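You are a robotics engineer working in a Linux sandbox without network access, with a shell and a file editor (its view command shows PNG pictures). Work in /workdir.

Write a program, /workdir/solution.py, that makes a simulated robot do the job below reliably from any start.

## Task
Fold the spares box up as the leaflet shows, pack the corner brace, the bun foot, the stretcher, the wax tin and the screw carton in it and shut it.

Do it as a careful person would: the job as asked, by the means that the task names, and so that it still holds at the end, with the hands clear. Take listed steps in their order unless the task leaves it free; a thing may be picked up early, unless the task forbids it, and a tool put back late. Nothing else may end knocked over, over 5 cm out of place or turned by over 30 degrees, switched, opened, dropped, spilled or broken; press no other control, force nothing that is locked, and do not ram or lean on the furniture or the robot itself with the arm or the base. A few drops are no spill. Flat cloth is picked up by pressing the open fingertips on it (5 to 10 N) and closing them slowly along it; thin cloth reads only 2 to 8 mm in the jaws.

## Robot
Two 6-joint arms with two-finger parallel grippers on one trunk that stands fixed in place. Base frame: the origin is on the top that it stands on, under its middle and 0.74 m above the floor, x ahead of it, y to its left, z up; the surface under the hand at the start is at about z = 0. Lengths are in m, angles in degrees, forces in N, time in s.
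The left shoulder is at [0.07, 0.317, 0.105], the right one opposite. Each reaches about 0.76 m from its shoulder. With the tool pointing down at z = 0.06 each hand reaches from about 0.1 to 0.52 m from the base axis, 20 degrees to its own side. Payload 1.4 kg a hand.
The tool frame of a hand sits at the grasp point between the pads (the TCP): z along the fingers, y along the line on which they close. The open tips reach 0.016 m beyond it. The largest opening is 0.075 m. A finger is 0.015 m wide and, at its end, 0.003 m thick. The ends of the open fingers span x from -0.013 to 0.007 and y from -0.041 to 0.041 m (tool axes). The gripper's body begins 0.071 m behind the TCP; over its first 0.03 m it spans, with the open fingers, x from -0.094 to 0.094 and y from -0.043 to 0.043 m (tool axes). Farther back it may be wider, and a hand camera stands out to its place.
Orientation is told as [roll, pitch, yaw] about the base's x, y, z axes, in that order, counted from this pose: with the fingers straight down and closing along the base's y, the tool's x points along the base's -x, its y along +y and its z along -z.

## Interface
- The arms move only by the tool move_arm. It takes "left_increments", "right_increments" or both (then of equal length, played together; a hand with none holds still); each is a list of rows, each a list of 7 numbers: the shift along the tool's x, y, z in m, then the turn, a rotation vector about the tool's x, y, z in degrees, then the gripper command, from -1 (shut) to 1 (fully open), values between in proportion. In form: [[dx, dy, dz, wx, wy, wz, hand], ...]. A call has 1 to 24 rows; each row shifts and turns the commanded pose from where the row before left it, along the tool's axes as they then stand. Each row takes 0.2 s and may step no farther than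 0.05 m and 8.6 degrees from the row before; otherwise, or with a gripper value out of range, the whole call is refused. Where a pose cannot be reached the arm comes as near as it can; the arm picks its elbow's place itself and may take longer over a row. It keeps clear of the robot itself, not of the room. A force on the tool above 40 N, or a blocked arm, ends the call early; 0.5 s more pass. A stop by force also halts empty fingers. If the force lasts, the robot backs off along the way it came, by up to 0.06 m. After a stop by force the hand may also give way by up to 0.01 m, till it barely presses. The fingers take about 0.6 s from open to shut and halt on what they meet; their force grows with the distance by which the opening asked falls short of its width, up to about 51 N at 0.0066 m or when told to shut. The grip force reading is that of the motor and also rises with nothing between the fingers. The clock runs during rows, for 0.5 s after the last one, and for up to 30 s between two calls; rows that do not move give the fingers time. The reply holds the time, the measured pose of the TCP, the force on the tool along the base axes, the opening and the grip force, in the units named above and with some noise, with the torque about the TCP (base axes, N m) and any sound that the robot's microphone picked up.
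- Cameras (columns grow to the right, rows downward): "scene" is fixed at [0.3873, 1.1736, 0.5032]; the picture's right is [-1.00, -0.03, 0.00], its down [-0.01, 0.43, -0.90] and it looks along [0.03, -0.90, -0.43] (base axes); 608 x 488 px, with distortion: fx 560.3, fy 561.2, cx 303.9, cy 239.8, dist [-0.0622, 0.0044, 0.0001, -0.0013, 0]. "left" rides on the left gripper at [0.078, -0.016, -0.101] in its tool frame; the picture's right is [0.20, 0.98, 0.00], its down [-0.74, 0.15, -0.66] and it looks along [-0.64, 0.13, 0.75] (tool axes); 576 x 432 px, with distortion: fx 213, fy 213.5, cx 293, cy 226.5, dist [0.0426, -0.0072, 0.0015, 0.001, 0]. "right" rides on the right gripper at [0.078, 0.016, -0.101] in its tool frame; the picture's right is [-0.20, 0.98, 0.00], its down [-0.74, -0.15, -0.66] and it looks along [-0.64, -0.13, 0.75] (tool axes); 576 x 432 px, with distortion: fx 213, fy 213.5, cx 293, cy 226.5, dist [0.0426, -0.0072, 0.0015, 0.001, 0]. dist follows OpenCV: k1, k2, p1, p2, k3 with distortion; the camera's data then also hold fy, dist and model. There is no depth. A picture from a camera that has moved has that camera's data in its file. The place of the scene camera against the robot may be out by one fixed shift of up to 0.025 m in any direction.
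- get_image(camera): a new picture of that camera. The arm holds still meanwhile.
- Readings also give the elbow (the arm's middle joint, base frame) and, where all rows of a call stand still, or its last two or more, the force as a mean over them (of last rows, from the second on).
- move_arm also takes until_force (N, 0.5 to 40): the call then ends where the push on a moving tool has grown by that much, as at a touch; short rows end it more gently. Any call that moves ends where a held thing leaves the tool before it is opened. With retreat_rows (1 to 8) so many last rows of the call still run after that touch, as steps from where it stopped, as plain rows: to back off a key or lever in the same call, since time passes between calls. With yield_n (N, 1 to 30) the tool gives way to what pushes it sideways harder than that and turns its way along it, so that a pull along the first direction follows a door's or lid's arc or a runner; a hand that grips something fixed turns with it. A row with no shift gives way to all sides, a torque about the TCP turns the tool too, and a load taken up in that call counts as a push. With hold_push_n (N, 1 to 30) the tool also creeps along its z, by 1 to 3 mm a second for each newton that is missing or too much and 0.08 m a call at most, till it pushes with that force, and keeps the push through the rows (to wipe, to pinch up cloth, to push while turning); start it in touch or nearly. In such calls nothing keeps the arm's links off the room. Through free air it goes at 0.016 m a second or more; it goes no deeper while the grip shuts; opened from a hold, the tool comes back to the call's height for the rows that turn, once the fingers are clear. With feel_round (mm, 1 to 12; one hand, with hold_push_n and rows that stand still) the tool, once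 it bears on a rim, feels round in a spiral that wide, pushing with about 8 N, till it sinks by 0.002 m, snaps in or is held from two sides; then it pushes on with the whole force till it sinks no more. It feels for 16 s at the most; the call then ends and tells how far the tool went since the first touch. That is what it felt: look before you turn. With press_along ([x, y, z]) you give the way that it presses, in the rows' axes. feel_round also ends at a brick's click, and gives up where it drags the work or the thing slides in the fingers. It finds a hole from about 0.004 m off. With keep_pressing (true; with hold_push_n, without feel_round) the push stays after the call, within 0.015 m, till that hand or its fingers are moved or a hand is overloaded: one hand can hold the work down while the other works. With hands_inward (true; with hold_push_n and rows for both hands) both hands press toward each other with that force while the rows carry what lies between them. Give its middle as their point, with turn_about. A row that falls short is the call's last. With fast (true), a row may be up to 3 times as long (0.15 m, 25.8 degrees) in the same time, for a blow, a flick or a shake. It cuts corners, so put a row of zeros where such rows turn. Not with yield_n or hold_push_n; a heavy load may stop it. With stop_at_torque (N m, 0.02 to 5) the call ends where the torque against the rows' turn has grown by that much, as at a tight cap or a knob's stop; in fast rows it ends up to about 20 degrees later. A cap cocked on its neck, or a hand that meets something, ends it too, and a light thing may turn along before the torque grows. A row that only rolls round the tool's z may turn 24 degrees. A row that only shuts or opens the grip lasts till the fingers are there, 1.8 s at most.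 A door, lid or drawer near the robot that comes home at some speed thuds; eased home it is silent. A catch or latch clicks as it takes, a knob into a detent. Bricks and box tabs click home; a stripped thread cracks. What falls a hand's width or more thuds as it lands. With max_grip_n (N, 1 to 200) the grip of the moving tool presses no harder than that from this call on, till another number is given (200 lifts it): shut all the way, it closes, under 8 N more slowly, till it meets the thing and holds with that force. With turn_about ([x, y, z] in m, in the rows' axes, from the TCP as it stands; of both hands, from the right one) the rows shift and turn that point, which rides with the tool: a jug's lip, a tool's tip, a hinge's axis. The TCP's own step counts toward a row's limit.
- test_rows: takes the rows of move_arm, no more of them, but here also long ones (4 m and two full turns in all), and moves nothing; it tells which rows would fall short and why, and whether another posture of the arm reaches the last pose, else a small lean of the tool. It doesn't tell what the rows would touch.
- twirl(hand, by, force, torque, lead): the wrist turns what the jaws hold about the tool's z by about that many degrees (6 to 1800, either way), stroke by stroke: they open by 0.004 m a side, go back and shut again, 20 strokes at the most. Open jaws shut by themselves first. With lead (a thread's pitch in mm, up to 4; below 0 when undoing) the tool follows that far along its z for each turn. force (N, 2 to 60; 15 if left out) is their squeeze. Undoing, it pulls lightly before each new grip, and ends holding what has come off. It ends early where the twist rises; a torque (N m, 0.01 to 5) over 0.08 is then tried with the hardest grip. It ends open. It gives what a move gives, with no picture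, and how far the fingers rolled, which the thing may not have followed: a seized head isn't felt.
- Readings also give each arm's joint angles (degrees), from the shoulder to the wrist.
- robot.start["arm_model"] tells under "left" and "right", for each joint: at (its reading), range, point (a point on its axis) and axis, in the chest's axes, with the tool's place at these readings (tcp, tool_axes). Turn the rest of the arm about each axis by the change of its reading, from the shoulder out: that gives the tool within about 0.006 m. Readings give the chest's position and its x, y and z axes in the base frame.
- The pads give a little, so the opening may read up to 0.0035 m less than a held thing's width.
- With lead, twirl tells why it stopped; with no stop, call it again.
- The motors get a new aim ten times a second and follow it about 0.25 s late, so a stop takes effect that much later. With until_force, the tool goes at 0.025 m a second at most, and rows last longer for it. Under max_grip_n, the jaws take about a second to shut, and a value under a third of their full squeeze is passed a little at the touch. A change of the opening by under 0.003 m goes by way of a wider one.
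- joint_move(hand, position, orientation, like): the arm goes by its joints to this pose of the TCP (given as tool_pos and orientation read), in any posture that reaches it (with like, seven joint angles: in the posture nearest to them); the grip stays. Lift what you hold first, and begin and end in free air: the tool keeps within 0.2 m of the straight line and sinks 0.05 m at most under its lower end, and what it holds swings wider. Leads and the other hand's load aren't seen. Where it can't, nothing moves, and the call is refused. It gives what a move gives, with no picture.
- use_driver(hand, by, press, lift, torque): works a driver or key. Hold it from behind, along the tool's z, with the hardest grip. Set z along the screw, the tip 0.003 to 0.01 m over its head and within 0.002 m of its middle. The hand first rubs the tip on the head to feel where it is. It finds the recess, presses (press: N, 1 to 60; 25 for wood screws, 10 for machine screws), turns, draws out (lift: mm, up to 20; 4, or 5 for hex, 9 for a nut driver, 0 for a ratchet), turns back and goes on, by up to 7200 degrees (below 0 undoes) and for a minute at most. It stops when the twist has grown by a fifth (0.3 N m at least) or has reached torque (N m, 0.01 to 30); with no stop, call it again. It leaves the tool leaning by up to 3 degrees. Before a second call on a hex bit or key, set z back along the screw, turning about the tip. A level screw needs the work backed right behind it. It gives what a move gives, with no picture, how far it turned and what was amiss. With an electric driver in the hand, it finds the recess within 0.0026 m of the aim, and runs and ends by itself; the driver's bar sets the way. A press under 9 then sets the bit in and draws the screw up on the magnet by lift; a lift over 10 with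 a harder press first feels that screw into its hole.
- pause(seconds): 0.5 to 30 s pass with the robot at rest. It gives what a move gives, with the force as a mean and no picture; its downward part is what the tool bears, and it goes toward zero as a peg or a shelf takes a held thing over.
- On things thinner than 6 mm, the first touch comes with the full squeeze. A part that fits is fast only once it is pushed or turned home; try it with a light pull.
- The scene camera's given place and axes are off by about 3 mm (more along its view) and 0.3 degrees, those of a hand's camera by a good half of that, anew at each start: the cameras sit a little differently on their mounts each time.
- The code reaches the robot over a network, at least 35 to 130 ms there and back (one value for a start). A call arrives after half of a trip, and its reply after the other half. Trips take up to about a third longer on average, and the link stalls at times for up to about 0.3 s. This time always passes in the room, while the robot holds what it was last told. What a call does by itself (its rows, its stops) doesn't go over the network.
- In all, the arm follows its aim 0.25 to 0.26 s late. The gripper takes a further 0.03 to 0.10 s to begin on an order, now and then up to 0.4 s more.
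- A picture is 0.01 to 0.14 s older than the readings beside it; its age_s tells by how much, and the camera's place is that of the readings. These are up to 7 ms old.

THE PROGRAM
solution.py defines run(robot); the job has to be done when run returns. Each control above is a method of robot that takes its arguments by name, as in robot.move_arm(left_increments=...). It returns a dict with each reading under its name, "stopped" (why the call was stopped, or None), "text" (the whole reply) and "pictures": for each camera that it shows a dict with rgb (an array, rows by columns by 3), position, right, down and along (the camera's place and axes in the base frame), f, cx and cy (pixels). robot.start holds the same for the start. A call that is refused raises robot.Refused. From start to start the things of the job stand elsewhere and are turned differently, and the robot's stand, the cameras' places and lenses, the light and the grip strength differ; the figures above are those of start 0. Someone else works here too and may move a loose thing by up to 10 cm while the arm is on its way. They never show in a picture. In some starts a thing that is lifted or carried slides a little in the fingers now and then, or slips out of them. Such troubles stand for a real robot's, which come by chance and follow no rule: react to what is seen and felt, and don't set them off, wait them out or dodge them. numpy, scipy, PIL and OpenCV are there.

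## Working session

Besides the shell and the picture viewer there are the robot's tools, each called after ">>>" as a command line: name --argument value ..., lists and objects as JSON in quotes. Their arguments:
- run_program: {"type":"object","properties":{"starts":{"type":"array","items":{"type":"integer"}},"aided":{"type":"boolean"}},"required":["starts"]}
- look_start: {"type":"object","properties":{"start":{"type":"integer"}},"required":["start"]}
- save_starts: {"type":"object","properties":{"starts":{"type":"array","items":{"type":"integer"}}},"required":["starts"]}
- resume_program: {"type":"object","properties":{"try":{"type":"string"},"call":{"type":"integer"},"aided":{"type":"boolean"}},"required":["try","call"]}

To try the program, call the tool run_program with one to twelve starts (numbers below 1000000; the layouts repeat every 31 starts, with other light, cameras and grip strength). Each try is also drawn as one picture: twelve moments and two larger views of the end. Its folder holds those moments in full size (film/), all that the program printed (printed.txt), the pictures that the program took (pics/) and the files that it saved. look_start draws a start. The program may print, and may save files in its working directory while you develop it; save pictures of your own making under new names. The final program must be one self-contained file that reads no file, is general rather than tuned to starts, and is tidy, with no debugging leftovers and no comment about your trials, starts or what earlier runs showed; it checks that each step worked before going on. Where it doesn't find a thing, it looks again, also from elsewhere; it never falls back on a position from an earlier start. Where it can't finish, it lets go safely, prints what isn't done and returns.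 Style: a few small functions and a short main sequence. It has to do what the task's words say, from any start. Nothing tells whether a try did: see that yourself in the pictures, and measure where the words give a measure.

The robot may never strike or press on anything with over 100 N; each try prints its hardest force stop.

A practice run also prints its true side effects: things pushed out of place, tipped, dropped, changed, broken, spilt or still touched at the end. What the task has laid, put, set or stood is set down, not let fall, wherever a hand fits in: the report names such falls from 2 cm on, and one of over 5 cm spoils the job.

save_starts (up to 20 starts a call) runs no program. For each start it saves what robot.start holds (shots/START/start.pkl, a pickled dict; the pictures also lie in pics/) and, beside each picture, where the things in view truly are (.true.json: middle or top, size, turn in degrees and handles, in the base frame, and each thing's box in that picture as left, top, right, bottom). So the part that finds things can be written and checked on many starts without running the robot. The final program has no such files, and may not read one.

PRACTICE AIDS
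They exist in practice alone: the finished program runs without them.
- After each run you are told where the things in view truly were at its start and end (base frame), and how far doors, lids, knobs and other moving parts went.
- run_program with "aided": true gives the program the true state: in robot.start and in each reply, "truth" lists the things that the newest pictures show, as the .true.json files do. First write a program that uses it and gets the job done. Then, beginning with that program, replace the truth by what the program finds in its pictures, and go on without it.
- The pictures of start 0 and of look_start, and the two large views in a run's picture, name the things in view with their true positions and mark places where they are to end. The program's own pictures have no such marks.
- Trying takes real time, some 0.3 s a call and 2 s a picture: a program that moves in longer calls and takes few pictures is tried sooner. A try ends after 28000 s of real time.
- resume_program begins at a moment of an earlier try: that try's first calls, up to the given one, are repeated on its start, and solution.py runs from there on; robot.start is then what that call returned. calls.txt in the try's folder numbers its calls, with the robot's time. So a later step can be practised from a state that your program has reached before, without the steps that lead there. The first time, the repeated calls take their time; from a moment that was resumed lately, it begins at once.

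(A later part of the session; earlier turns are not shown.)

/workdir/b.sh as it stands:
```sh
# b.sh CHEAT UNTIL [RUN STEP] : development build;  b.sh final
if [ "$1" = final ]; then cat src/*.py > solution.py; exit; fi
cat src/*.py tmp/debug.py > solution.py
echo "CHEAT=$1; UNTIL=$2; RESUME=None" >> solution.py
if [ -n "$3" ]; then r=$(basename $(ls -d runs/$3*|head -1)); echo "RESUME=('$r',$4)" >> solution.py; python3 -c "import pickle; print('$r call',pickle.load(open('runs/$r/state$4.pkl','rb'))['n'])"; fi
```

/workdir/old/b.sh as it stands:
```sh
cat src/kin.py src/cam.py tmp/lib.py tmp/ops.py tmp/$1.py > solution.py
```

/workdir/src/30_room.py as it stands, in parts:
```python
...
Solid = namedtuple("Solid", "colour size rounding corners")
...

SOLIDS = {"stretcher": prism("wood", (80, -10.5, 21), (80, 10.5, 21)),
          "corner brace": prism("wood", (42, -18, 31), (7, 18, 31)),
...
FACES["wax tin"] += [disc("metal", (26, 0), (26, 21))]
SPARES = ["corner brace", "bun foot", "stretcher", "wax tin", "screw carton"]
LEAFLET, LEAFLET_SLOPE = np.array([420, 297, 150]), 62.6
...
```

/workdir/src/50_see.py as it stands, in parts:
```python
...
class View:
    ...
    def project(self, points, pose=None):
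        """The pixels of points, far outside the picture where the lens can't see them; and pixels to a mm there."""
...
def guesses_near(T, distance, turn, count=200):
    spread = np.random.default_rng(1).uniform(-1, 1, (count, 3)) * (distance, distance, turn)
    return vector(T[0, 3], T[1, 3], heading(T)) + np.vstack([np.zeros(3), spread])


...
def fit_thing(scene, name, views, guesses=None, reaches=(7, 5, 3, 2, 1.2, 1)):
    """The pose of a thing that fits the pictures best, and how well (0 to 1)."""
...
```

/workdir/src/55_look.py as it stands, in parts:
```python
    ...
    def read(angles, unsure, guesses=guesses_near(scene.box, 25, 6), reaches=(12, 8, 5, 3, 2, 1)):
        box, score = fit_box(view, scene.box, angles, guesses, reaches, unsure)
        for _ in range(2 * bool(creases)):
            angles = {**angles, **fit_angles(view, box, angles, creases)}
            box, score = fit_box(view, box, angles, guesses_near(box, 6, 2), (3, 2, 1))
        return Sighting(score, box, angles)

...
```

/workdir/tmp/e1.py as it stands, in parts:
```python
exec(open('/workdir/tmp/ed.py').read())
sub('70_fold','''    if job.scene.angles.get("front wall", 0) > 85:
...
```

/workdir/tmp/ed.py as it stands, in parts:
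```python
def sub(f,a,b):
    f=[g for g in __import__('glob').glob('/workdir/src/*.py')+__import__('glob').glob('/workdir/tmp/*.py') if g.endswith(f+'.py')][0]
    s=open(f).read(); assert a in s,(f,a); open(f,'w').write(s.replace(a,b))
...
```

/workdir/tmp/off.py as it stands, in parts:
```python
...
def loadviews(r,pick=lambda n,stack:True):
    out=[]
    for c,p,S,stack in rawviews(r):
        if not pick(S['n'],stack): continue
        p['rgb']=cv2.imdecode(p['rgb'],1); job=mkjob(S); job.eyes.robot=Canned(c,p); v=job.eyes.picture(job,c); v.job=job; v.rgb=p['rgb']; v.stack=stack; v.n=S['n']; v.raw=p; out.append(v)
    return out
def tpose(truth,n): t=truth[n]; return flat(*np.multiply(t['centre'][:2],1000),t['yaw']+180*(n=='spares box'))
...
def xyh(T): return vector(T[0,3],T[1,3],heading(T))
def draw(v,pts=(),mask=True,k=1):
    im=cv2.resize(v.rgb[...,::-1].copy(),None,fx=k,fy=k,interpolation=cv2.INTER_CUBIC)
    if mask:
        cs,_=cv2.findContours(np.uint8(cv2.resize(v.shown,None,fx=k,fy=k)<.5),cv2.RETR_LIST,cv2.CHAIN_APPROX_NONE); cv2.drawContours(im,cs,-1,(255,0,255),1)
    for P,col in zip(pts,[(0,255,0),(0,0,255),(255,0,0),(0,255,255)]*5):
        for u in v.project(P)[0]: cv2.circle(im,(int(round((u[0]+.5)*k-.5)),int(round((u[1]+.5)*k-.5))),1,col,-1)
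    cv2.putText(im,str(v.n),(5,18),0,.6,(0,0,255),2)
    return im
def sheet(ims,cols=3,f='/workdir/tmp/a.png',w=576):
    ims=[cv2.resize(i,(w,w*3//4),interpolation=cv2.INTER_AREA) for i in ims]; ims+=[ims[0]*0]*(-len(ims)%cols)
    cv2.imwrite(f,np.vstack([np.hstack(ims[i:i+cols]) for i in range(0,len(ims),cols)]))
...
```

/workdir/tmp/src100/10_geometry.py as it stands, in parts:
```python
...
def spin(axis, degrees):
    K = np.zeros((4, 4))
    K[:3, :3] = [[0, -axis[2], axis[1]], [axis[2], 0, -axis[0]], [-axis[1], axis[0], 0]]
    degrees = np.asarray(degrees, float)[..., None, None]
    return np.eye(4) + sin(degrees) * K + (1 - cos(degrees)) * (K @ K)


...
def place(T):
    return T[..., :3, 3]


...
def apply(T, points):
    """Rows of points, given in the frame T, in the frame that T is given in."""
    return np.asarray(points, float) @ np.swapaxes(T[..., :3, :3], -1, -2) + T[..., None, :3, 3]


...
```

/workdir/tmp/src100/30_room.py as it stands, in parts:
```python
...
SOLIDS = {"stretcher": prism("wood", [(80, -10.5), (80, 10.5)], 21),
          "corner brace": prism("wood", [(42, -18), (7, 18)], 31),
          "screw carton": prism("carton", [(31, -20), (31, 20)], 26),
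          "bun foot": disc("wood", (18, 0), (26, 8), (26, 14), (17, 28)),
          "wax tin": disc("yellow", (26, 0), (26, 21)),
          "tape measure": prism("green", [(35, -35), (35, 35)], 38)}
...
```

```bash
cd /workdir; cat src/80_pack.py src/90_main.py; cat tmp/debug.py
```

```text
# ---------------------------------------------------------------- packing

# Where each spare lies in the box; the strip behind the front wall stays free for the lid's flap.
SLOTS = {"corner brace": flat(36, 37, 0), "bun foot": flat(59, -17, 0), "stretcher": flat(0, -63, 0),
         "wax tin": flat(-3, -17, 0), "screw carton": flat(-55, 25, 90)}
Grasp = namedtuple("Grasp", "skew grip lean span")


def opened(grasp, spare, extra):
    """The step with the jaws that much wider than a spare at this pose, and the lower fingertip no lower for it."""
    width = np.minimum(grasp.span + extra, 75)
    return Step(shift(z=np.abs(sin(grasp.lean)) * (width - grasp.span) / 2) @ spare @ grasp.grip, width)


def grasps(job, name, hand):
    """The ways in which a hand can grip a spare where it lies, the best first."""
    length, width, tall = SOLIDS[name].size
    facings, skews = (15, [0]) if SOLIDS[name].rounding else (90 if length < 65 else 180, [0, -12, 12, -24, 24])
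    facing, skew, tilt, lean, along = grid(np.arange(0, 360, facings), skews, np.r_[-32:40:8, 40:53:3], [0, -12, 12, -22, 22, -30, 30],
                                           [0, -35, 35, -58, 58] if length > 100 else [0])
    span, lowest = np.where(facing % 180, length, width), 1.5 + 6 * np.abs(sin(tilt))
    highest = tall - 3 - span * np.abs(sin(lean)) / cos(lean)
    low = np.minimum(lowest + (tall - 21) * (SOLIDS[name].rounding == 0) / 2, (lowest + highest) / 2)
    grip = (flat(along, 0, facing) @ shift((tall / 2 - low) * np.tan(np.radians(tilt - 20)), 4 * sin(lean), low + np.abs(sin(lean)) * span / 2)
            @ spin(X, lean) @ hand_down(0, tilt))
    T, opening, _ = opened(Grasp(skew, grip, lean, span), job.scene.places[name] @ spin(Z, skew), 24)
    q = joints(hand, T)
    room = np.minimum(free_room(job, hand, q, opening, [name, "bench"]), free_room(job, hand, joints(hand, backed_off(T)), opening))
    cost = (np.abs(tilt - 18) / 3 + np.abs(lean) + np.abs(skew) + np.abs(along) / 2 + span + 2 * np.maximum(48 - q[:, 2], 0)
            - 2.5 * np.minimum(room, 12))
    return [Grasp(skew[k], grip[k], lean[k], span[k]) for k in np.argsort(cost) if room[k] > 0 and highest[k] > lowest[k]]


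def lifted(T, part=1):
    """Straight up by a wall's height, and a little back so as to stay in reach."""
    return shift(z=part * (WALL + 10)) @ backed_off(T, part * 10)


def transfer(job, name, targets, hands, squarely=False):
    """Move a spare to the first of the targets that a hand can set it down on; False if there is none."""
    for hand in hands:
        best, most = None, -3
        for grasp in [g for g in grasps(job, name, hand) if not squarely or (abs(g.lean) <= 12 and not g.skew)][:80]:
            T, opening, _ = opened(grasp, targets, 9)
            room = np.full(len(T), 6.0)
            for part in (0, 1, 0.5, 0.25, 0.75):
                if (hopeful := room > most + 1).any():
                    found = free_room(job, hand, joints(hand, lifted(T[hopeful], part)), opening, [name, "bench"])
                    room[hopeful] = np.minimum(room[hopeful], found)
            if room.max() > most + 1 and job.arms.reaches(hand, opened(grasp, job.scene.places[name] @ spin(Z, grasp.skew), 24)):
                best, most = (grasp, targets[np.argmax(room)]), room.max()
            if most > 2:
                break
        if best:
            carry_spare(job, name, hand, *best)
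            return True
    return False


def carry_spare(job, name, hand, grasp, target):
    """Pick a spare up and set it down on the target; if that fails with it still in the hand, where it was."""
    arms, places = job.arms, job.scene.places
    take_hold(job, name, hand, grasp)
    origin = places.pop(name) @ spin(Z, grasp.skew)
    try:
        arms.move(hand, Step(backed_off(arms.step[hand].pose, 40), 0), pace=10, carrying=True)
        set_down(job, name, hand, grasp, target)
    except Snag as snag:
        with suppress(Snag):
            if not isinstance(snag, Slipped) and name not in places:
                set_down(job, name, hand, grasp, origin)
        if name not in places:
            last = arms.pose(hand) @ inv(grasp.grip)
            places[name], job.fallen[name] = flat(*place(last)[:2], heading(last)), True
        raise
    if name in job.fallen:
        job.fallen[name] = False


def take_hold(job, name, hand, grasp):
    arms, places = job.arms, job.scene.places

    def around(extra, distance=0):
        T, width, _ = opened(grasp, places[name] @ spin(Z, grasp.skew), extra)
        return Step(backed_off(T, distance), width)

    travel(job, hand, *around(24, 62)[:2])
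    check_spare(job, hand, name, around(0).pose)
    arms.move(hand, *(around(24, distance) for distance in (40, 22, 10, 3, 0)), rows=3, hold=3)
    arms.move(hand, around(0), rows=5, grip=20)
    if abs(arms.set_jaws(hand, 0, grip=20) - grasp.span + 1) > 5 + abs(grasp.lean) / 4:
        raise Snag(f"the {name} isn't gripped right")


def set_down(job, name, hand, grasp, target):
    arms, T = job.arms, target @ grasp.grip
    travel(job, hand, lifted(T), 0, cargo=apply(inv(grasp.grip), along_outline(footprint(name), 15)[0]))
    arms.move(hand, Step(shift(z=12) @ T, 0), pace=10, carrying=True)
    arms.move(hand, Step(T, 0), pace=4, hold=2, carrying=True)
    job.scene.places[name] = target
    clear = opened(grasp, target, 9)
    arms.set_jaws(hand, arms.width(hand))
    arms.move(hand, clear, rows=3, hold=3)
    arms.move(hand, Step(lifted(clear.pose), clear.width), pace=10)


def footprint(name):
    x, y, _ = SOLIDS[name].size / 2
    return np.array([(x, y, 0), (-x, y, 0), (-x, -y, 0), (x, -y, 0)])


def free_spots(job, name, near, avoid):
    """Poses on the bench where a spare would lie clear of all else and of the points to avoid, the nearest first."""
    poses = on_bench(vector(*grid(np.arange(100, 570, 25), np.arange(-380, 620, 25), np.arange(0, 360, 30))))
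    points = apply(poses, along_outline(footprint(name), 25)[0])
    taken = np.vstack([avoid, cover(job.scene.box, job.scene.angles)])
    room = np.min([job.scene.distance(points, [name, "box"]) - 30, cKDTree(taken[:, :2]).query(points[..., :2])[0] - 30,
                   apply(inv(BENCH), points)[..., 0] - 50, *(norm(points - foot, axis=-1) - 130 for foot in FOOT.values())], axis=0)
    poses = poses[room.min(-1) > 0]
    return poses[np.argsort(norm(place(poses) - near, axis=1), kind="stable")[:600]]


def cover(box, angles):
    """Points all over the bench under the box."""
    points = rim(angles)
    return apply(box, vector(*grid(*np.linspace(points.min(0), points.max(0), 20).T[:2]), 0))


def set_aside(job, name, avoid):
    """Move a spare out of the way of the points to avoid, and of the box at home."""
    hand = find_spare(job, name)
    near = 0.85 * place(job.scene.places[name]) + 0.15 * FOOT[hand]
    if not transfer(job, name, free_spots(job, name, near, np.vstack([avoid, cover(on_bench(HOME), {})])), [hand, OTHER[hand]]):
        drag(job, name, hand)
        raise Snag(f"the {name} is in the way and can't be gripped")
    find_spare(job, name)


def slides(scene, name, hand):
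    """Shifts that bring a spare, past all else, to more room and easier reach; the best first."""
    far, bearing = grid((25, 55, 100), np.arange(0, 360, 15))
    ways = np.linspace(0, vector(far * cos(bearing), far * sin(bearing), 0), 11)
    points = ways[..., None, :] + apply(scene.places[name], along_outline(footprint(name), 15)[0])
    room = np.minimum(scene.distance(points + 10 * Z, [name, "box"]), scene.distance(points + WALL * Z, SPARES))
    merit = 2 * np.minimum(room.min(-1), 35) - np.maximum(np.abs(norm(points.mean(-2) - FOOT[hand], axis=-1) - 350), 80)
    gain = (merit[-1] - merit[0]) * (room >= np.minimum(room[0] - 2, 8)).all((0, 2))
    return [ways[-1, k] for k in np.argsort(-gain) if gain[k] > 10]


def drag(job, name, hand):
    """Slide a spare to where it can be gripped, with the shut fingertips pressed on its top; False if that can't be done."""
    places, (length, _, tall) = job.scene.places, SOLIDS[name].size
    along, facing, tilt, roll = grid([0, -58, 58] if length > 100 else [0], np.arange(0, 360, 15), np.arange(0, 66, 13), (0, 90, -90))
    poses = shift(*apply(places[name], vector(along, 0, tall)).T) @ hand_down(facing, tilt) @ spin(Z, roll)
    for way in slides(job.scene, name, hand)[:10]:
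        unit = way / norm(way)
        offsets = 30 * Z, 0 * Z, way / 2, way, way + 30 * Z
        room = np.min([free_room(job, hand, joints(hand, shift(*offset - 5 * unit) @ poses), 0, [name, "bench"]) for offset in offsets], axis=0)
        if room.max() > 2:
            T = shift(*-5 * unit) @ poses[np.argmax(np.minimum(room, 28) + np.abs(along) / 30 - tilt / 30)]
            over, on = Step(shift(z=30) @ T, 0), Step(T, 0)
            pressing, pulling = (exerting(T, 0, (pull * unit - 5 * Z, place(T))) for pull in (0, 2))
            travel(job, hand, over.pose, 0)
            job.arms.move(hand, on, pressing, pulling, *moved(shift(*way), [pulling, pressing, on, over]), pace=5, rows=5)
            places[name] = shift(*way) @ places[name]
            return True
    return False


def lay_in(job, name):
    """Lay a spare in its place in the box, by way of a handier one if need be."""
    scene = job.scene
    slots = scene.box @ shift(z=CARD) @ SLOTS[name] @ spin(Z, np.arange(0, 360, 15 if SOLIDS[name].rounding else 180))
    for moves in range(8):
        hand = find_spare(job, name)
        astray = norm(apply(slots - scene.places[name], SOLIDS[name].corners)[..., :2], axis=-1).max(-1).min()
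        if astray < 12 and scene.is_packed(name) and not job.fallen.get(name):
            return
        if transfer(job, name, slots, [hand], squarely=True):
            continue
        if astray < 20 and scene.is_packed(name):
            return
        if hand == RIGHT:
            handier = scene.box @ shift(10, -205, CARD) @ spin(Z, np.arange(0, 360, 15))
        else:
            handier = free_spots(job, name, 0.6 * place(scene.places[name]) + 0.4 * FOOT[LEFT], np.zeros((0, 3)))
        if not (transfer(job, name, handier, [hand], squarely=True) or (moves < 3 and drag(job, name, hand))
                or transfer(job, name, handier, [hand, OTHER[hand]])):
            break
    if not scene.is_packed(name):
        raise Snag(f"no hand can bring the {name} to the box")


def pack(job, name):
    """Pack a spare; if it fell on the way, see again to those that it may have knocked."""
    lay_in(job, name)
    if name in job.fallen:
        for each in SPARES[:SPARES.index(name) + 1]:
            lay_in(job, each)


# ---------------------------------------------------------------- shutting the lid

def holding_front(tip=0, lift=0, width=0):
    """A step of the left hand that holds the front wall by its corner, with the box tipped forward."""
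    return Step(shift(0, 86) @ spin(X, -tip) @ shift(-72, -5, 43 + lift) @ hand_down(0, 58), width)


def swinging(roll, aside):
    """Steps of the right hand: under the lid, over with it while one finger holds the left wing in, onto it, and home."""
    def prod(x, y, z, tilt, force=(0, 0, 0)):
        T = shift(x, y, z) @ hand_down(100, tilt) @ spin(Z, roll)
        return exerting(T, 0, (force, place(T)))

    def on_lid(back, lid, x):
        return place(folded("lid", {"back wall": back, "lid": lid}) @ shift(x, -243, -3))

    def behind(back, lid, x, *manner):
        return prod(*on_lid(back, lid, x), *manner)

    def astride(lid, x, turn, width, inward=0):
        T = shift(*on_lid(90, lid, x)) @ spin(X, -115) @ spin(Y, -turn) @ shift(width / 2) @ spin(Z, 90)
        return exerting(T, width, (-inward * X, place(T)))

    under = [prod(aside, -325, 75, 55), prod(aside, -300, 56, 68), prod(aside, -230, 52, 72), behind(27, 0, aside, 72)]
    up = [behind(50, 0, 40, 70), behind(70, 0, 50, 70), behind(85, 0, 55, 68), behind(90, 10, 55, 68)]
    over = [astride(15, 55, 5, 0), astride(20, 55, 5, 75), astride(25, 55, 25, 75),
            *(astride(lid, 25, 25, 75, 3.5) for lid in (28, 40, 50, 58, 66)), astride(68, 45, 22, 75)]
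    onto = [astride(70, 30, -12, 75), astride(72, 30, -12, 0), behind(88, 72, 25, 60, (0, 0, -3))]
    home = [behind(86, 76, 25, 57, (0, -2, -4)), behind(86, 84, 25, 57, (0, -2, -4.5)), behind(90, 92, 25, 54, (0, 0, -6))]
    return under, up + over, onto, home


def shut(job):
    """Tip the box to get a finger under the lid, then swing back wall and lid over and press the lid home."""
    def plan(*option):
        return {RIGHT: sum(swinging(*option), []), LEFT: [holding_front(0, 42, 35), holding_front(19), holding_front()]}

    angles = job.scene.angles
    if is_shut(angles):
        return
    under, over, onto, home = swinging(*stage(job, plan, (90, -90), (0, 25, -25, 50)))
    tip = 19 * (angles.get("back wall", 0) + angles.get("lid", 0) < 30)
    park(job, RIGHT)
    approach(job, LEFT, holding_front(0, 42, 35))
    act(job, LEFT, holding_front(0, 0, 35), pace=10)
    if job.arms.set_jaws(LEFT, 0) < 4:
        raise Snag("the fingers missed the front wall")
    travel(job, RIGHT, job.scene.box @ under[0].pose, 0)
    job.unsure = ["back wall", "lid"]
    angles.update({"back wall": 48, "lid": 40})  # where they spring back to, should the lid not hold
    act(job, LEFT, *(holding_front(tip * part) for part in (0.3, 0.65, 1)), pace=2)
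    act(job, RIGHT, *under[1:], pace=8)
    act(job, LEFT, holding_front(tip / 2), holding_front(), pace=2)
    act(job, RIGHT, *over, pace=6)
    T = job.arms.pose(LEFT)
    job.arms.move(LEFT, Step(T, 13), hold=2)
    job.arms.move(LEFT, Step(backed_off(T), 13))
    act(job, RIGHT, *onto, pace=5, rows=6)
    press_home(job, home)
    park(job, RIGHT)
    inspect(job, *job.unsure)
    if not is_shut(angles):
        raise Snag("the lid didn't stay shut")


def is_shut(angles):
    return angles.get("back wall", 0) > 80 and angles["back wall"] + angles["lid"] > 176


def press_home(job, home):
    """Press the lid down and leave it; where its flap lands on the front wall, tuck that in with the left hand."""
    waiting, clear = job.arms.step[LEFT], Step(home[-1].pose, 0)
    for depth in (8, 14, None):
        with suppress(Snag):
            act(job, RIGHT, *home, pace=5, rows=6, hold=5)
        if job.arms.pose(RIGHT)[2, 3] < 62 or not depth:
            break
        act(job, RIGHT, home[0], rows=5)
        act(job, LEFT, *(moved(shift(0, y, 25), [holding_front()])[0] for y in (20, -depth, 20)), pace=5)
        job.arms.move(LEFT, waiting)
    act(job, RIGHT, clear, *moved(shift(0, -15, 45), [clear]), rows=8)


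# ---------------------------------------------------------------- the job

TRIES = 8


class Job:
    def __init__(self, robot):
        STAND.update({hand: shift(*foot) for hand, foot in FOOT.items()})
        self.arms, self.scene, self.eyes = Arms(robot), Scene(), Eyes(robot)
        self.tried, self.unsure, self.creased = [], [], set()
        self.fallen = {}  # for each spare that has slipped, whether it still lies as it fell


def attempt(job, work, *args):
    """Do a step; after a snag let go, look again and try anew."""
    job.tried = []
    for tries in range(1, TRIES + 1):
        try:
            if tries > 1:
                let_go(job)
                look_again(job)
            return work(job, *args)
        except Snag as snag:
            if tries == TRIES:
                raise
            print(f"Trying again: {snag}.")


STEPS = [("find the things", survey),
         ("raise the left side", fold_up, "left side", 166, 77),
         ("pull the box into reach", bring_to, HOME),
         ("raise the right side", fold_up, "right side", 166, 77),
         *((f"turn the {ear} in", turn_ear, ear, 135, 65) for ear in EARS[:2]),
         *((f"turn the {ear} in", turn_ear, ear, 171, 86) for ear in EARS[2:]),
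         ("raise the inner wall", fold_up, "inner wall", 98, 38),
         ("lock the front wall", lock_front),
         *((f"pack the {name}", pack, name) for name in SPARES),
         ("bring the lid into reach", bring_to, FORWARD),
         ("fold the left wing", fold_up, "left wing", 118, 52),
         ("fold the right wing", fold_up, "right wing", 174, 87),
         ("fold the flap", fold_up, "flap", 184, 94),
         ("bring the box back", bring_to, HOME + (1, 15, 1)),
         ("shut the lid", shut)]


def run(robot):
    job, to_do = Job(robot), list(STEPS)
    try:
        while to_do:
            attempt(job, *to_do[0][1:])
            to_do.pop(0)
    except (Snag, robot.Refused) as trouble:
        print(f"Stopped because {trouble}. Not done: {', '.join(step[0] for step in to_do)}.")
        let_go(job)
    for hand in FOOT:
        with suppress(Snag):
            park(job, hand)


# ---- development harness
import pickle,time,traceback,os,copy
np.set_printoptions(suppress=True,precision=0,linewidth=220)
TN={'left lid wing':'left wing','right lid wing':'right wing','lid flap':'flap'}
AB=lambda n:''.join(w[0] for w in n.split()).upper() if ' ' in n else n[:3].upper()
TRIES=5
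class Spy:
    def __init__(s,robot): s.robot=robot; s.start=robot.start; s.Refused=robot.Refused; s.truth={}; s.fresh={}; s.n=0; s.log=[]; s.W=shift(); s.note(robot.start)
    def note(s,r):
        if 'truth' in r: s.fresh={t['name']:t for t in r['truth']}; s.truth.update(s.fresh)
    def __getattr__(s,name):
        def call(**k):
            r=getattr(s.robot,name)(**k); s.n+=1
            if name=='test_rows':
                if 'short' in r['text']: print('T-',end=' ')
                return r
            s.note(r); s.last=r
            ex=[l.replace(' hand out of reach, approached as far as the arm can','')[:110] for l in r['text'].split('\n') if not l.startswith(('left_','right_','chest','time_s','stops so')) and 'allow a turn' not in l and 'held thing' not in l and not l.startswith('stopped')] if name!='get_image' else []
            if ex: print(f'!{s.n}',ex)
            if name!='get_image':
                s.log.append((s.n,[f.name for f in traceback.extract_stack()[5:-1] if f.name not in('w','send','move','act','attempt')],{h:tuple(v) for h,v in JOB.arms.step.items()},{k:v for k,v in r.items() if k!='pictures'},[h[:-11] for h in k if 'incr' in h])); s.log[-1][3]['scene']=copy.deepcopy(vars(JOB.scene))
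            return r
        return call
    def pose(s,n): t=s.truth[n]; return s.W@flat(*np.multiply(t['centre'][:2],1000),t['yaw']+180*(n=='spares box'))
    def angles(s,fresh=False): return {TN.get(n[11:],n[11:]):t['now'] for n,t in (s.fresh if fresh else s.truth).items() if 'now' in t}
def wrap(n,f,where=None):
    g=getattr(where,n) if where else globals()[n]
    def w(*a,**k): r=g(*a,**k); o=f(r,*a); return r if o is None else o
    setattr(where,n,w) if where else globals().__setitem__(n,w)
def state(job):
    return copy.deepcopy(dict(arms={k:({h:tuple(s) for h,s in v.items()} if k=='step' else {a:b for a,b in v.items() if a!='pictures'} if k=='reply' else v) for k,v in vars(job.arms).items() if k!='robot'},scene=vars(job.scene),eyes={k:v for k,v in vars(job.eyes).items() if k not in('robot','views')},job={k:v for k,v in vars(job).items() if k not in('arms','scene','eyes')},stand=STAND,W=SPY.W,truth=SPY.truth,fresh=SPY.fresh,n=SPY.n))
def keep(view,eyes,job,camera):
    p=dict(SPY.last['pictures'][camera]); p['rgb']=cv2.imencode('.png',np.asarray(p['rgb'],np.uint8))[1]
    pickle.dump((camera,p,state(job),[f.name for f in traceback.extract_stack()[5:-2] if f.name!='w']),open('views.pkl','ab'))
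wrap('picture',keep,Eyes)
def d_box(r,view,box,angles,*a):
    if 'spares box' in SPY.fresh and view.camera!='scene':
        e=inv(SPY.pose('spares box'))@r[0]; bad=norm(place(e))>9 or abs(heading(e))>3.2
        if bad or r[1]<.35: print(f'<box {SPY.n} err{place(e)[:2]} {heading(e):.1f} s{r[1]:.2f}>',end=' ')
        if CHEAT and (bad or r[1]<.3): return SPY.pose('spares box'),1
def d_angle(r,job,*names):
    for name in names:
        t=SPY.angles(1).get(name); r=job.scene.angles[name]; print(f'{AB(name)}={r:.0f}'+f'/{t}'*bool(t is None or abs(t-r)>2.5),end=' ')
        if CHEAT and t is not None and abs(t-r)>2: job.scene.angles[name]=t
def d_thing(r,scene,name,views,*a):
    if name in SPY.truth and name not in('leaflet','tape measure') and (name in SPY.fresh or len(views)>1):
        e=inv(SPY.pose(name))@(r[0] if r[0] is not None else shift()); m=360 if 'brace' in name else 180; a=0 if SOLIDS[name].rounding else (heading(e)+m/2)%m-m/2; bad=norm(place(e)[:2])>7 or abs(a)>6
        if (bad and r[1]>.3) or (r[1]<.5 and not bad): print(f'<{name} {SPY.n} err{place(e)[:2]} {a:.0f} s{r[1]:.2f} t{SPY.truth[name]["tilt"]}>',end=' ')
        if CHEAT and (bad or r[1]<.55): return SPY.pose(name),1
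wrap('calibrate',lambda r,j,v:setattr(SPY,'W',j.scene.box@inv(SPY.pose('spares box'))@SPY.W)); wrap('fit_box',d_box); wrap('inspect',d_angle); wrap('fit_thing',d_thing)
wrap('stage',lambda r,*a:print(str(r).replace(' ','').replace("'",''),end=' '))
wrap('carry_box',lambda r,j,s:print(f'CARRY{s}->{spot_of(j.scene.box)}',end=' '))
wrap('take_hold',lambda r,j,n,h,g:print(f'pick {AB(n)}:{h[0]} s{g.skew} l{g.lean} w{j.arms.width(h):.0f}',end=' '))
wrap('drag',lambda r,j,n,h:print(f'drag@{SPY.n}',r,end=' '))
wrap('recognise',lambda r,j,n,*a:print(f'[{SOLIDS[n].colour}{SOLIDS[n].size[2]:.0f} {r[1]:.2f}]',end=' ') if j.fallen.get(n) else None)
def restore(robot,r,step,call=None):
        global SPY,JOB
        SPY=Spy(robot); S=pickle.load(open(f'/workdir/runs/{r}/state{step}.pkl','rb')); STAND.update(S['stand']); SPY.W=S['W']
        job=JOB=Job.__new__(Job); vars(job).update(S['job']); SPY.truth={**S['truth'],**SPY.truth}; SPY.n=S['n']
        for k,c in(('arms',Arms),('scene',Scene),('eyes',Eyes)):
            o=c.__new__(c); vars(o).update(S[k]); setattr(job,k,o)
        vars(job).setdefault('fallen',{}); vars(job).setdefault('creased',{n for n,a in job.scene.angles.items() if a>35}); vars(job.arms).setdefault('refused',{h:[] for h in FOOT}); job.arms.robot=job.eyes.robot=SPY; job.arms.step={h:Step(*s) for h,s in job.arms.step.items()}
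        if call:
            e=[e for e in pickle.load(open(f'/workdir/runs/{r}/log.pkl','rb'))[0] if e[0]==call][0]; a=job.arms; SPY.n=call
            a.reply=robot.start; a.step={h:Step(*s) for h,s in e[2].items()}; a.command={h:a.aim(h,s) for h,s in a.step.items()}; vars(job.scene).update(e[3].get('scene',{}))
        return job
def say(tag,h,*names):
    B=SPY.pose('spares box'); a=JOB.arms; A=SPY.angles(1); f=lambda x:' '.join('%d'%round(v) for v in np.ravel(x))
    print(tag,'at',f(place(inv(B)@a.pose(h))),'w',f(a.width(h)),'F',f(np.array(a.reply.get(h+'_mean force',a.reply[h+'_contact_force']))@B[:3,:3]),*[f'{AB(n)}{A[n]:.1f}' for m in names for n in A if AB(n)==m])
def run(robot):
    global SPY,JOB
    SPY=Spy(robot); first=0
    if RESUME: job=restore(robot,*RESUME); first=RESUME[1]
    else: job=JOB=Job(SPY)
    try:
        for k,st in list(enumerate(STEPS))[first:UNTIL]:
            pickle.dump(state(job),open(f'state{k}.pkl','wb')); print(f'|{k}@{SPY.n}',end=' ')
            attempt(job,*st[1:]) if k+1!=UNTIL else st[1](job,*st[2:])
        pickle.dump(state(job),open(f'state{k+1}.pkl','wb')); print('DONE',SPY.n,job.arms.reply['time_s'],f'cpu{time.process_time():.0f}')
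    except Snag as e: print('FAILED',st[0],e)
    except Exception as e: print('CRASH',repr(e),[(f.name,f.lineno) for f in traceback.extract_tb(e.__traceback__)][-3:])
    finally: pickle.dump((SPY.log,job.arms.error),open('log.pkl','wb'))
```

```bash
cd /workdir; sed -n 1,30p src/50_see.py; sed -n 270,356p src/50_see.py; cat tmp/off.py; cat tmp/x5.py; ls -t tmp | head -8
```

```text
# ---------------------------------------------------------------- pictures

def ramp(value, low, high):
    return np.clip((value - low) / (high - low), 0, 1)


# How much a pixel has each colour, from how much lighter, redder and yellower than the bench it is.
COLOURS = {"card": lambda light, red, yellow: ramp(red + yellow, 0.08, 0.34) * ramp(np.abs(red - 0.66 * yellow), 0.14, 0.08),
           "wood": lambda light, red, yellow: ramp(red - 0.66 * yellow, 0.04, 0.13) * ramp(red, 0.08, 0.2),
           "yellow": lambda light, red, yellow: ramp(yellow - 1.5 * red, 0.1, 0.3),
           "green": lambda light, red, yellow: ramp(yellow - 1.5 * red, 0.15, 0.45) * ramp(red - 0.09 * yellow, 0.02, -0.01),
           "paper": lambda light, red, yellow: ramp(light, 0.2, 0.45) * ramp(red + yellow, 0.25, 0.15),
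           "metal": lambda light, red, yellow: ramp(red + yellow, 0.3, 0.12),
           "blue": lambda light, red, yellow: ramp(red + yellow, -0.12, -0.4),
           "carton": lambda light, *hues: np.maximum(COLOURS["paper"](light + 0.1, *hues), COLOURS["blue"](light, *hues))}


class View:
    """A picture, with its lens, its camera's pose and the part of it that the robot hides."""

    def __init__(self, picture, camera):
        self.camera, self.dist = camera, np.array(picture.get("dist", np.zeros(5)), float)
        self.lens = np.array([[picture["f"], 0, picture["cx"] - 0.5], [0, picture.get("fy", picture["f"]), picture["cy"] - 0.5], [0, 0, 1]])
        self.pose = shift(*np.multiply(picture["position"], 1000))
        self.pose[:3, :3] = Rotation.from_matrix(np.column_stack([picture[k] for k in ("right", "down", "along")])).as_matrix()
        r, g, b = cv2.split(np.log(cv2.GaussianBlur(np.asarray(picture["rgb"], np.float32), (0, 0), 0.7) + 8))
        self.tones = np.array([g, r - g, g - b])
        self.shown = np.ones(g.shape, np.float32)

    def project(self, points, pose=None):
    for view, part in zip(views, parts):
        view.pose, job.scene.box = poses(view, found[part])
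    for hand, x in zip(FOOT, found[3:37].reshape(2, 17)):
        stand, error, eyes.mount[hand] = arm(hand, x)
        job.arms.correct(hand, stand, error)


# ---------------------------------------------------------------- finding the other things

def looks(name):
    """The colour and the corners of each convex part by which a thing is known."""
    if name == "leaflet":
        return [("paper", apply(spin(X, LEAFLET_SLOPE), vector(*grid((-0.5, 0.5), (0, 1), 0)) * LEAFLET))]
    colour, size, _, corners = SOLIDS[name]
    if name == "stretcher":
        block, (x, angle) = vector(*grid((48, 68), (-10.5, 10.5), (0, 21))), grid((-48, 48), np.arange(0, 360, 45))
        return [(colour, vector(x, 9.5 * cos(angle), 10.5 + 9.5 * sin(angle))), (colour, block), (colour, block * (-1, 1, 1))]
    top = corners[corners[:, 2] == size[2]]
    if colour == "carton":
        return [(colour, top), ("blue", np.maximum(top, (-size[0], 9, 0)))]
    return [(colour, {"wood": corners, "green": corners * (0.88, 0.88, 1), "yellow": top * (0.88, 0.88, 1)}.get(colour, top))]


def silhouette_match(view, colour, shown, corners, reach):
    """For convex bodies, how much more of a colour lies just inside their outline than outside, and how much shows."""
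    pixels, scale = view.project(corners)
    ways = vector(cos(np.arange(0, 360, 15)), sin(np.arange(0, 360, 15)))
    hull = np.take_along_axis(pixels, np.argmax(pixels @ ways.T, axis=1)[..., None], axis=1)
    sides = np.roll(hull, -1, 1) - hull
    length = norm(sides, axis=-1) + 1e-6
    out = sides[..., ::-1] * (1, -1) / length[..., None] * np.maximum(reach * scale.mean(1), 1.2)[:, None, None]
    found = visible = 0
    for part in (0.1, 0.3, 0.5, 0.7, 0.9):
        inner, outer = hull + part * sides - out, hull + part * sides + out
        weight = sample(shown, inner) * sample(shown, outer) * length / length.sum(1, keepdims=True) / 5
        found, visible = found + dot(sample(colour, inner) - sample(colour, outer), weight), visible + weight.sum(1)
    return np.array([found, visible]) * np.minimum(2 * scale.mean(1), 1) ** 2


def blob_guesses(view, colour, level):
    """A guess at every heading for each patch of a colour on the bench."""
    _, _, stats, centres = cv2.connectedComponentsWithStats(cv2.morphologyEx(np.uint8(colour > 0.5), cv2.MORPH_CLOSE, np.ones((3, 3))))
    points = view.on_level(centres, level)
    across_bench = apply(inv(BENCH), points)[:, 0]
    area = stats[:, cv2.CC_STAT_AREA] / view.project(points)[1] ** 2
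    points = points[(area > 250) & (area < 15000) & (across_bench > 0) & (across_bench < BENCH_DEPTH + 10) & (norm(points, axis=1) < 1150)]
    return [guesses_near(shift(*point), 22, 180, 1500) for point in points]


def fit_thing(scene, name, views, guesses=None, reaches=(7, 5, 3, 2, 1.2, 1)):
    """The pose of a thing that fits the pictures best, and how well (0 to 1)."""
    parts, images = looks(name), []
    level = shift(z=scene.places[name][2, 3] if name in scene.places and guesses is not None else 0)
    for view in views:
        shown = view.shown.copy()
        for other, T in scene.places.items():
            for colour, corners in looks(other):
                if other != name and colour in ("paper", "green", parts[0][0]):
                    view.blot(shown, apply(T, corners + 4 * np.sign(corners - corners.mean(0)) * (1 + (colour != "wood"))))
        images += [(view, view.colour(colour), shown, corners) for colour, corners in parts]
    if guesses is None:
        guesses = [each for view, colour, shown, corners in images[::len(parts)] for each in blob_guesses(view, colour * shown, corners[:, 2].mean())]
        if not guesses:
            return None, 0
        guesses = np.vstack(guesses)[::1 + len(guesses) // 5]

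    def score(poses, reach):
        found, visible = sum(silhouette_match(*each, apply(level @ poses, corners), reach) for *each, corners in images) / len(parts)
        return found / np.maximum(visible + 0.1, 0.8)

    T, _ = search(score, guesses, reaches, norm(parts[-1][1][:, :2], axis=1).max())
    return level @ T, score(T[None], max(3, reaches[-1]))[0]


def recognise(job, name, views, guesses=None):
    """Fit a thing; one that has fallen may lie on another face, or lean and fit less well."""
    if not job.fallen.get(name):
        return fit_thing(job.scene, name, views, guesses)
    fits = []
    for solid in FACES[name]:
        SOLIDS[name] = solid
        fits.append(fit_thing(job.scene, name, views, guesses))
    best = np.argmax([score - 0.15 * bool(k) for k, (_, score) in enumerate(fits)])
    SOLIDS[name] = FACES[name][best]
    return fits[best][0], fits[best][1] + 0.1


"offline helpers: load the program and the views of a run"
import glob,pickle,sys
exec(''.join(open(f).read() for f in sorted(glob.glob('/workdir/src/*.py'))))
np.set_printoptions(suppress=True,precision=2,linewidth=200)
TN={'left lid wing':'left wing','right lid wing':'right wing','lid flap':'flap'}
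def rundir(r):
    a,_,b=str(r).partition('.'); return sorted(glob.glob(f'/workdir/runs/{int(a):03d}_start{b or "*"}'))[0]
def mkjob(S):
    STAND.update(S.get('stand',{h:shift(*f) for h,f in FOOT.items()})); job=Job.__new__(Job); vars(job).update(S['job'])
    for k,c in(('arms',Arms),('scene',Scene),('eyes',Eyes)):
        o=c.__new__(c); vars(o).update(S[k]); setattr(job,k,o)
    vars(job).setdefault('fallen',{}); vars(job).setdefault('creased',{n for n,a in job.scene.angles.items() if a>35}); vars(job.arms).setdefault('refused',{h:[] for h in FOOT}); job.arms.step={h:Step(*s) for h,s in job.arms.step.items()}; job.truth=S['truth']; job.fresh=S['fresh']; job.n=S['n']; job.W=S.get('W',shift())
    return job
def loadstate(r,k): return mkjob(pickle.load(open(rundir(r)+f'/state{k}.pkl','rb')))
class Canned:
    def __init__(s,c,p): s.r={'pictures':{c:p}}
    def get_image(s,camera): return s.r
def rawviews(r):
    f=open(rundir(r)+'/views.pkl','rb')
    while True:
        try: yield pickle.load(f)
        except EOFError: return
def loadviews(r,pick=lambda n,stack:True):
    out=[]
    for c,p,S,stack in rawviews(r):
        if not pick(S['n'],stack): continue
        p['rgb']=cv2.imdecode(p['rgb'],1); job=mkjob(S); job.eyes.robot=Canned(c,p); v=job.eyes.picture(job,c); v.job=job; v.rgb=p['rgb']; v.stack=stack; v.n=S['n']; v.raw=p; out.append(v)
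    return out
def tpose(truth,n): t=truth[n]; return flat(*np.multiply(t['centre'][:2],1000),t['yaw']+180*(n=='spares box'))
def tangles(truth): return {TN.get(n[11:],n[11:]):t['now'] for n,t in truth.items() if 'now' in t}
def xyh(T): return vector(T[0,3],T[1,3],heading(T))
def draw(v,pts=(),mask=True,k=1):
    im=cv2.resize(v.rgb[...,::-1].copy(),None,fx=k,fy=k,interpolation=cv2.INTER_CUBIC)
    if mask:
        cs,_=cv2.findContours(np.uint8(cv2.resize(v.shown,None,fx=k,fy=k)<.5),cv2.RETR_LIST,cv2.CHAIN_APPROX_NONE); cv2.drawContours(im,cs,-1,(255,0,255),1)
    for P,col in zip(pts,[(0,255,0),(0,0,255),(255,0,0),(0,255,255)]*5):
        for u in v.project(P)[0]: cv2.circle(im,(int(round((u[0]+.5)*k-.5)),int(round((u[1]+.5)*k-.5))),1,col,-1)
    cv2.putText(im,str(v.n),(5,18),0,.6,(0,0,255),2)
    return im
def sheet(ims,cols=3,f='/workdir/tmp/a.png',w=576):
    ims=[cv2.resize(i,(w,w*3//4),interpolation=cv2.INTER_AREA) for i in ims]; ims+=[ims[0]*0]*(-len(ims)%cols)
    cv2.imwrite(f,np.vstack([np.hstack(ims[i:i+cols]) for i in range(0,len(ims),cols)]))
BN=['f%d'%i for i in range(12)]+['rail']*6+['mot','mot','stick','cam']+['arm%d'%i for i in range(8)]
def why(job,hand,step,ign=('box','bench',*SPARES),other=None):
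    q=joints(hand,step.pose); out={}
    for tag,qq in(('',q),('ff',q+give(hand,q,step.load))):
        c=balls(hand,qq,step.width); F=links(hand,qq); n=len(HAND_BALLS)
        l=3*np.minimum(qq-JOINT_RANGE[0],JOINT_RANGE[1]-qq); out[f'{tag}j{l.argmin()}']=l.min()
        D={'col':to_segment(c[:n],*apply(STAND[hand],[0*Z,105*Z]))-65-RADII[:n],'up':to_segment(c[:n],place(F[1]),place(F[2]))-52-RADII[:n],'mast':to_mast(as_read(hand,c))-RADII-6}
        if not tag:
            D['env']=job.scene.distance(c,ign)-RADII; D['tab']=c[:,2]-RADII+1000*(np.arange(len(c))<12)
            if other is not None: D['oth']=(norm(c[:,None]-other,axis=-1)-RADII[:,None]-RADII).min(1)-12
        for k,d in D.items(): out[tag+k+':'+BN[d.argmin()]]=d.min()
        if not step.load.any(): break
    return ' '.join(f'{k}={v:.0f}' for k,v in sorted(out.items(),key=lambda kv:kv[1])[:2] if v<20)
import random as _r
class Dropped(Exception): pass
def run(robot):
    job=restore(robot,'098_start25',9)
    attempt(job,lock_front); pickle.dump(state(job),open('state10.pkl','wb')); print('locked',SPY.n)
    old=set_down; rng=np.random.default_rng(int(time.time()))
    def drop(job,name,hand,grasp,target):
        p=place(inv(job.scene.box)@target)
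        if abs(p[0])>100 or abs(p[1])>85: return old(job,name,hand,grasp,target)
        at={'corner brace':(30,70),'bun foot':(-30,72),'stretcher':(30,-30),'wax tin':(-92,0),'screw carton':(-70,-92)}[name]
        T=job.scene.box@shift(at[0]-p[0],at[1]-p[1],15)@inv(job.scene.box)@target@grasp.grip
        travel(job,hand,lifted(T),0,cargo=apply(inv(grasp.grip),along_outline(footprint(name),15)[0]))
        job.arms.set_jaws(hand,75); robot.pause(seconds=2); raise Dropped
    globals()['set_down']=drop
    for name in SPARES:
        try: attempt(job,pack,name)
        except Dropped: pass
        park(job,RIGHT)
        for k in range(2): look_at(job,LEFT,place(SPY.pose(name)),200)
        t=SPY.truth[name]; job.scene.places[name]=SPY.pose(name); print('\n',name,SPY.n,place(inv(job.scene.box)@SPY.pose(name)),t)
t.py
debug.py
off.py
src100
a.png
end.py
slips.py
x5.py
```

```bash
cd /workdir; cat tmp/t.py; cat runs/099_start25/printed.txt | cut -c1-400; cat > tmp/t2.py <<'E'
exec(open('/workdir/tmp/off.py').read())
vs=loadviews('99.25',lambda n,s:n in(298,300))
ims=[]
for v in vs:
    job=v.job; n='corner brace'; T0=job.W@tpose(job.truth,n); job.scene.places[n]=T0
    pts=[]
    for s in FACES[n]:
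        SOLIDS[n]=s
        T,sc=fit_thing(job.scene,n,[v],np.vstack([guesses_near(T0, reach, 180, 3000) for reach in (25, 70)]))
        print(v.n,xyh(T),sc,xyh(T0)); pts.append(apply(T,s.corners))
    im=draw(v,pts,k=3); c=(v.project(place(T0)[None])[0][0]*3).astype(int)
    ims.append(im[max(c[1]-180,0):max(c[1]-180,0)+360,c[0]-240:c[0]+240])
sheet(ims,2)
E
python3 tmp/t2.py
```

```text
exec(open('/workdir/tmp/off.py').read())
import time
for n,name in((409,'screw carton'),(407,'screw carton'),(395,'screw carton'),(376,'screw carton'),(371,'wax tin'),(300,'corner brace'),(298,'corner brace'),(287,'corner brace')):
    for v in loadviews('99.25',lambda k,st:k==n):
        j=v.job; j.fallen={name:True}; T0=j.W@tpose(j.truth,name); j.scene.places[name]=T0
        T,s=recognise(j,name,[v],np.vstack([guesses_near(T0,r,180,3000) for r in(25,70)])); print(n,name,j.truth[name]['tilt'],SOLIDS[name].colour,SOLIDS[name].size,round(s,2),xyh(inv(T0)@T)); SOLIDS[name]=FACES[name][0]
class Stop(Exception): pass
def travel(job,hand,T,w): print('  at',place(T).round(),joints(hand,T).round()); raise Stop
for r,k,name,h in(('100.35',12,'stretcher','left'),('100.55',12,'stretcher','left'),('100.53',12,'stretcher','left'),('98.30',12,'stretcher','left'),('98.13',10,'corner brace','left'),('98.15',10,'corner brace','left'),('98.15',14,'screw carton','right'),('98.2',13,'wax tin','right')):
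    j=loadstate(r,k); t=time.time(); print(r,name,np.round(slides(j.scene,name,h)[:1]),end='')
    try: print(drag(j,name,h))
    except Stop: pass
((30,-245,125,25),) !280 ['heard: click, click']
FW=88 locked 285
pick CB:l s0 l0 w36 
 corner brace 300 [28. 56.  0.] {'name': 'corner brace', 'centre': [0.42, 0.312, 0.021], 'size': [0.084, 0.036, 0.031], 'yaw': 134.0, 'tilt': 90, 'foot_top_z': [0.003, 0.039]}
pick BF:l s0 l0 w50 Trying again: it slipped from the fingers.
pick BF:l s0 l0 w51 
 bun foot 335 [-72.  29.   0.] {'name': 'bun foot', 'centre': [0.33, 0.364, 0.017], 'size': [0.052, 0.052, 0.028], 'yaw': 47.0, 'tilt': 0, 'foot_top_z': [0.003, 0.031]}
pick STR:l s0 l12 w18 
 stretcher 351 [ 21. -31.   0.] {'name': 'stretcher', 'centre': [0.354, 0.256, 0.014], 'size': [0.16, 0.021, 0.021], 'yaw': -44.0, 'tilt': 0, 'foot_top_z': [0.003, 0.024]}
pick WT:r s0 l12 w50 !367 ['heard: thud']

 wax tin 373 [-55.  -3.   0.] {'name': 'wax tin', 'centre': [0.32, 0.329, 0.014], 'size': [0.052, 0.052, 0.021], 'yaw': 59.0, 'tilt': 0, 'foot_top_z': [0.003, 0.024]}
pick SC:r s0 l0 w40 pick SC:l s0 l-12 w64 
 screw carton 409 [ -35. -152.    0.] {'name': 'screw carton', 'centre': [0.229, 0.21, 0.016], 'size': [0.062, 0.04, 0.026], 'yaw': -114.0, 'tilt': 180, 'foot_top_z': [0.003, 0.029]}
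298 [419.63 312.37 134.29] 0.5186774147399241 [414.26 315.3  134.17]
298 [420.84 312.02 132.24] 0.5652874560513154 [414.26 315.3  134.17]
300 [430.56 305.49 -38.56] 0.43593872053877925 [414.26 315.3  134.17]
300 [414.73 320.81 -46.73] 0.47594764789324406 [414.26 315.3  134.17]
```

View /workdir/tmp/a.png

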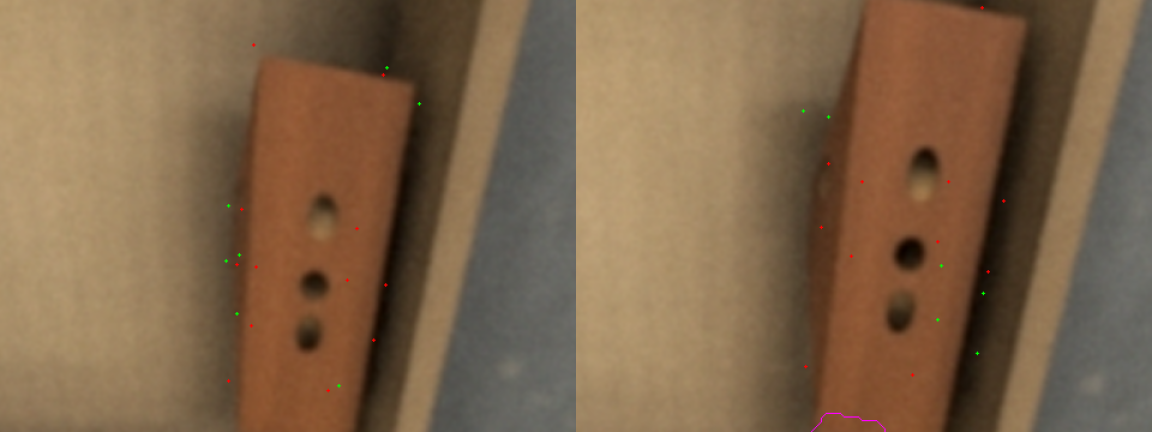

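```bash
cd /workdir; cat tmp/ed.py; cp tmp/src100/30_room.py src/30_room.py; cat > tmp/e.py <<'E'
exec(open('/workdir/tmp/ed.py').read())
sub('room','''SOLIDS = {"stretcher"''','''def rolled(solid, angle, colour):
    corners = apply(spin(X, angle), solid.corners - solid.size * Z / 2).round(3)
    return Solid(colour, np.ptp(corners, axis=0), solid.rounding, corners - corners.min(0) * Z)


SOLIDS = {"stretcher"''')
sub('room','''SPARES = [''','''TUMBLES = {"corner brace": [(90, "wood"), (-90, "wood")], "screw carton": [(90, "paper"), (180, "paper")], "wax tin": [(180, "metal")]}
FACES = {name: [solid, *(rolled(solid, *way) for way in TUMBLES.get(name, []))] for name, solid in SOLIDS.items()}
SPARES = [''')
E
python3 tmp/e.py; python3 tmp/t2.py; python3 tmp/t.py
```

```text
def sub(f,a,b):
    f=[g for g in __import__('glob').glob('/workdir/src/*.py')+__import__('glob').glob('/workdir/tmp/*.py') if g.endswith(f+'.py')][0]
    s=open(f).read(); assert a in s,(f,a); open(f,'w').write(s.replace(a,b))
def redef(f,text):
    "replace the top-level def/class that text begins with"
    import re
    f=[g for g in __import__('glob').glob('/workdir/src/*.py') if g.endswith(f+'.py')][0]; s=open(f).read()
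    for part in re.split(r'\n\n\n(?=def |class )',text.strip('\n')):
        name=re.match(r'(def|class) \w+',part)[0]; m=re.search(r'^'+name+r'\b.*?(?=\n\n\n|\n?\Z)',s,re.S|re.M)
        if m: s=s[:m.start()]+part+s[m.end():]; end=m.start()+len(part)
        else: s=s[:end]+'\n\n\n'+part+s[end:]; end+=len(part)+3
    open(f,'w').write(s)
298 [419.63 312.37 134.29] 0.5186774147399241 [414.26 315.3  134.17]
298 [420.84 311.87 -47.88] 0.5707717675792745 [414.26 315.3  134.17]
298 [418.44 313.45 -47.12] 0.6897235857270011 [414.26 315.3  134.17]
300 [430.56 305.49 -38.56] 0.43593872053877925 [414.26 315.3  134.17]
300 [414.63 320.97 132.63] 0.5142199542839414 [414.26 315.3  134.17]
300 [415.71 316.39 133.23] 0.8557795069442041 [414.26 315.3  134.17]
409 screw carton 180 paper [62. 40. 26.] 1.01 [ 0.21 -0.03 -0.27]
407 screw carton 180 paper [62. 40. 26.] 1.01 [ 0.7   0.52 -0.01]
395 screw carton 0 carton [62. 40. 26.] 1.01 [ 0.86 -0.97 -0.05]
376 screw carton 0 carton [62. 40. 26.] 0.94 [ 0.94  0.31 -0.1 ]
371 wax tin 0 yellow [52. 52. 21.] 1.01 [ 0.29 -1.2   9.8 ]
300 corner brace 90 wood [84. 31. 36.] 0.96 [-0.23 -1.8  -0.93]
298 corner brace 90 wood [84. 31. 36.] 0.79 [ -4.24  -1.71 178.71]
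287 corner brace 0 wood [84. 36. 31.] 0.99 [ 1.07 -1.45  0.14]
100.35 stretcher [[-97. -26.   0.]]  at [717. 501.  51.] [ 17.  56.  59.  15. -13. 101.]
100.55 stretcher [[-97. -26.   0.]]  at [693. 520.  51.] [ 20.  49.  71.  11. -15. 103.]
100.53 stretcher [[-87. -50.   0.]]  at [585. 675.  51.] [ 36.  51.  57.  35. -13. 106.]
98.30 stretcher [[-97. -26.   0.]]  at [696. 529.  51.] [ 20.  55.  61.  14. -16. 103.]
98.13 corner brace [[-87.  50.   0.]]  at [703. 608.  61.] [ 29.  62.  45.  21.   1. -90.]
98.15 corner brace [[-100.    0.    0.]]  at [626. 501.  61.] [ 28.  49.  59.  37. -17. -67.]
98.15 screw carton [[97. 26.  0.]]  at [ 141. -220.   56.] [ 39. -17. 133.  76.  -7.  54.]
98.2 wax tin [[100.   0.   0.]]False
```

```bash
cd /workdir; sh b.sh 0 None; python3 -c "import solution"
```

```text
(no output)
```

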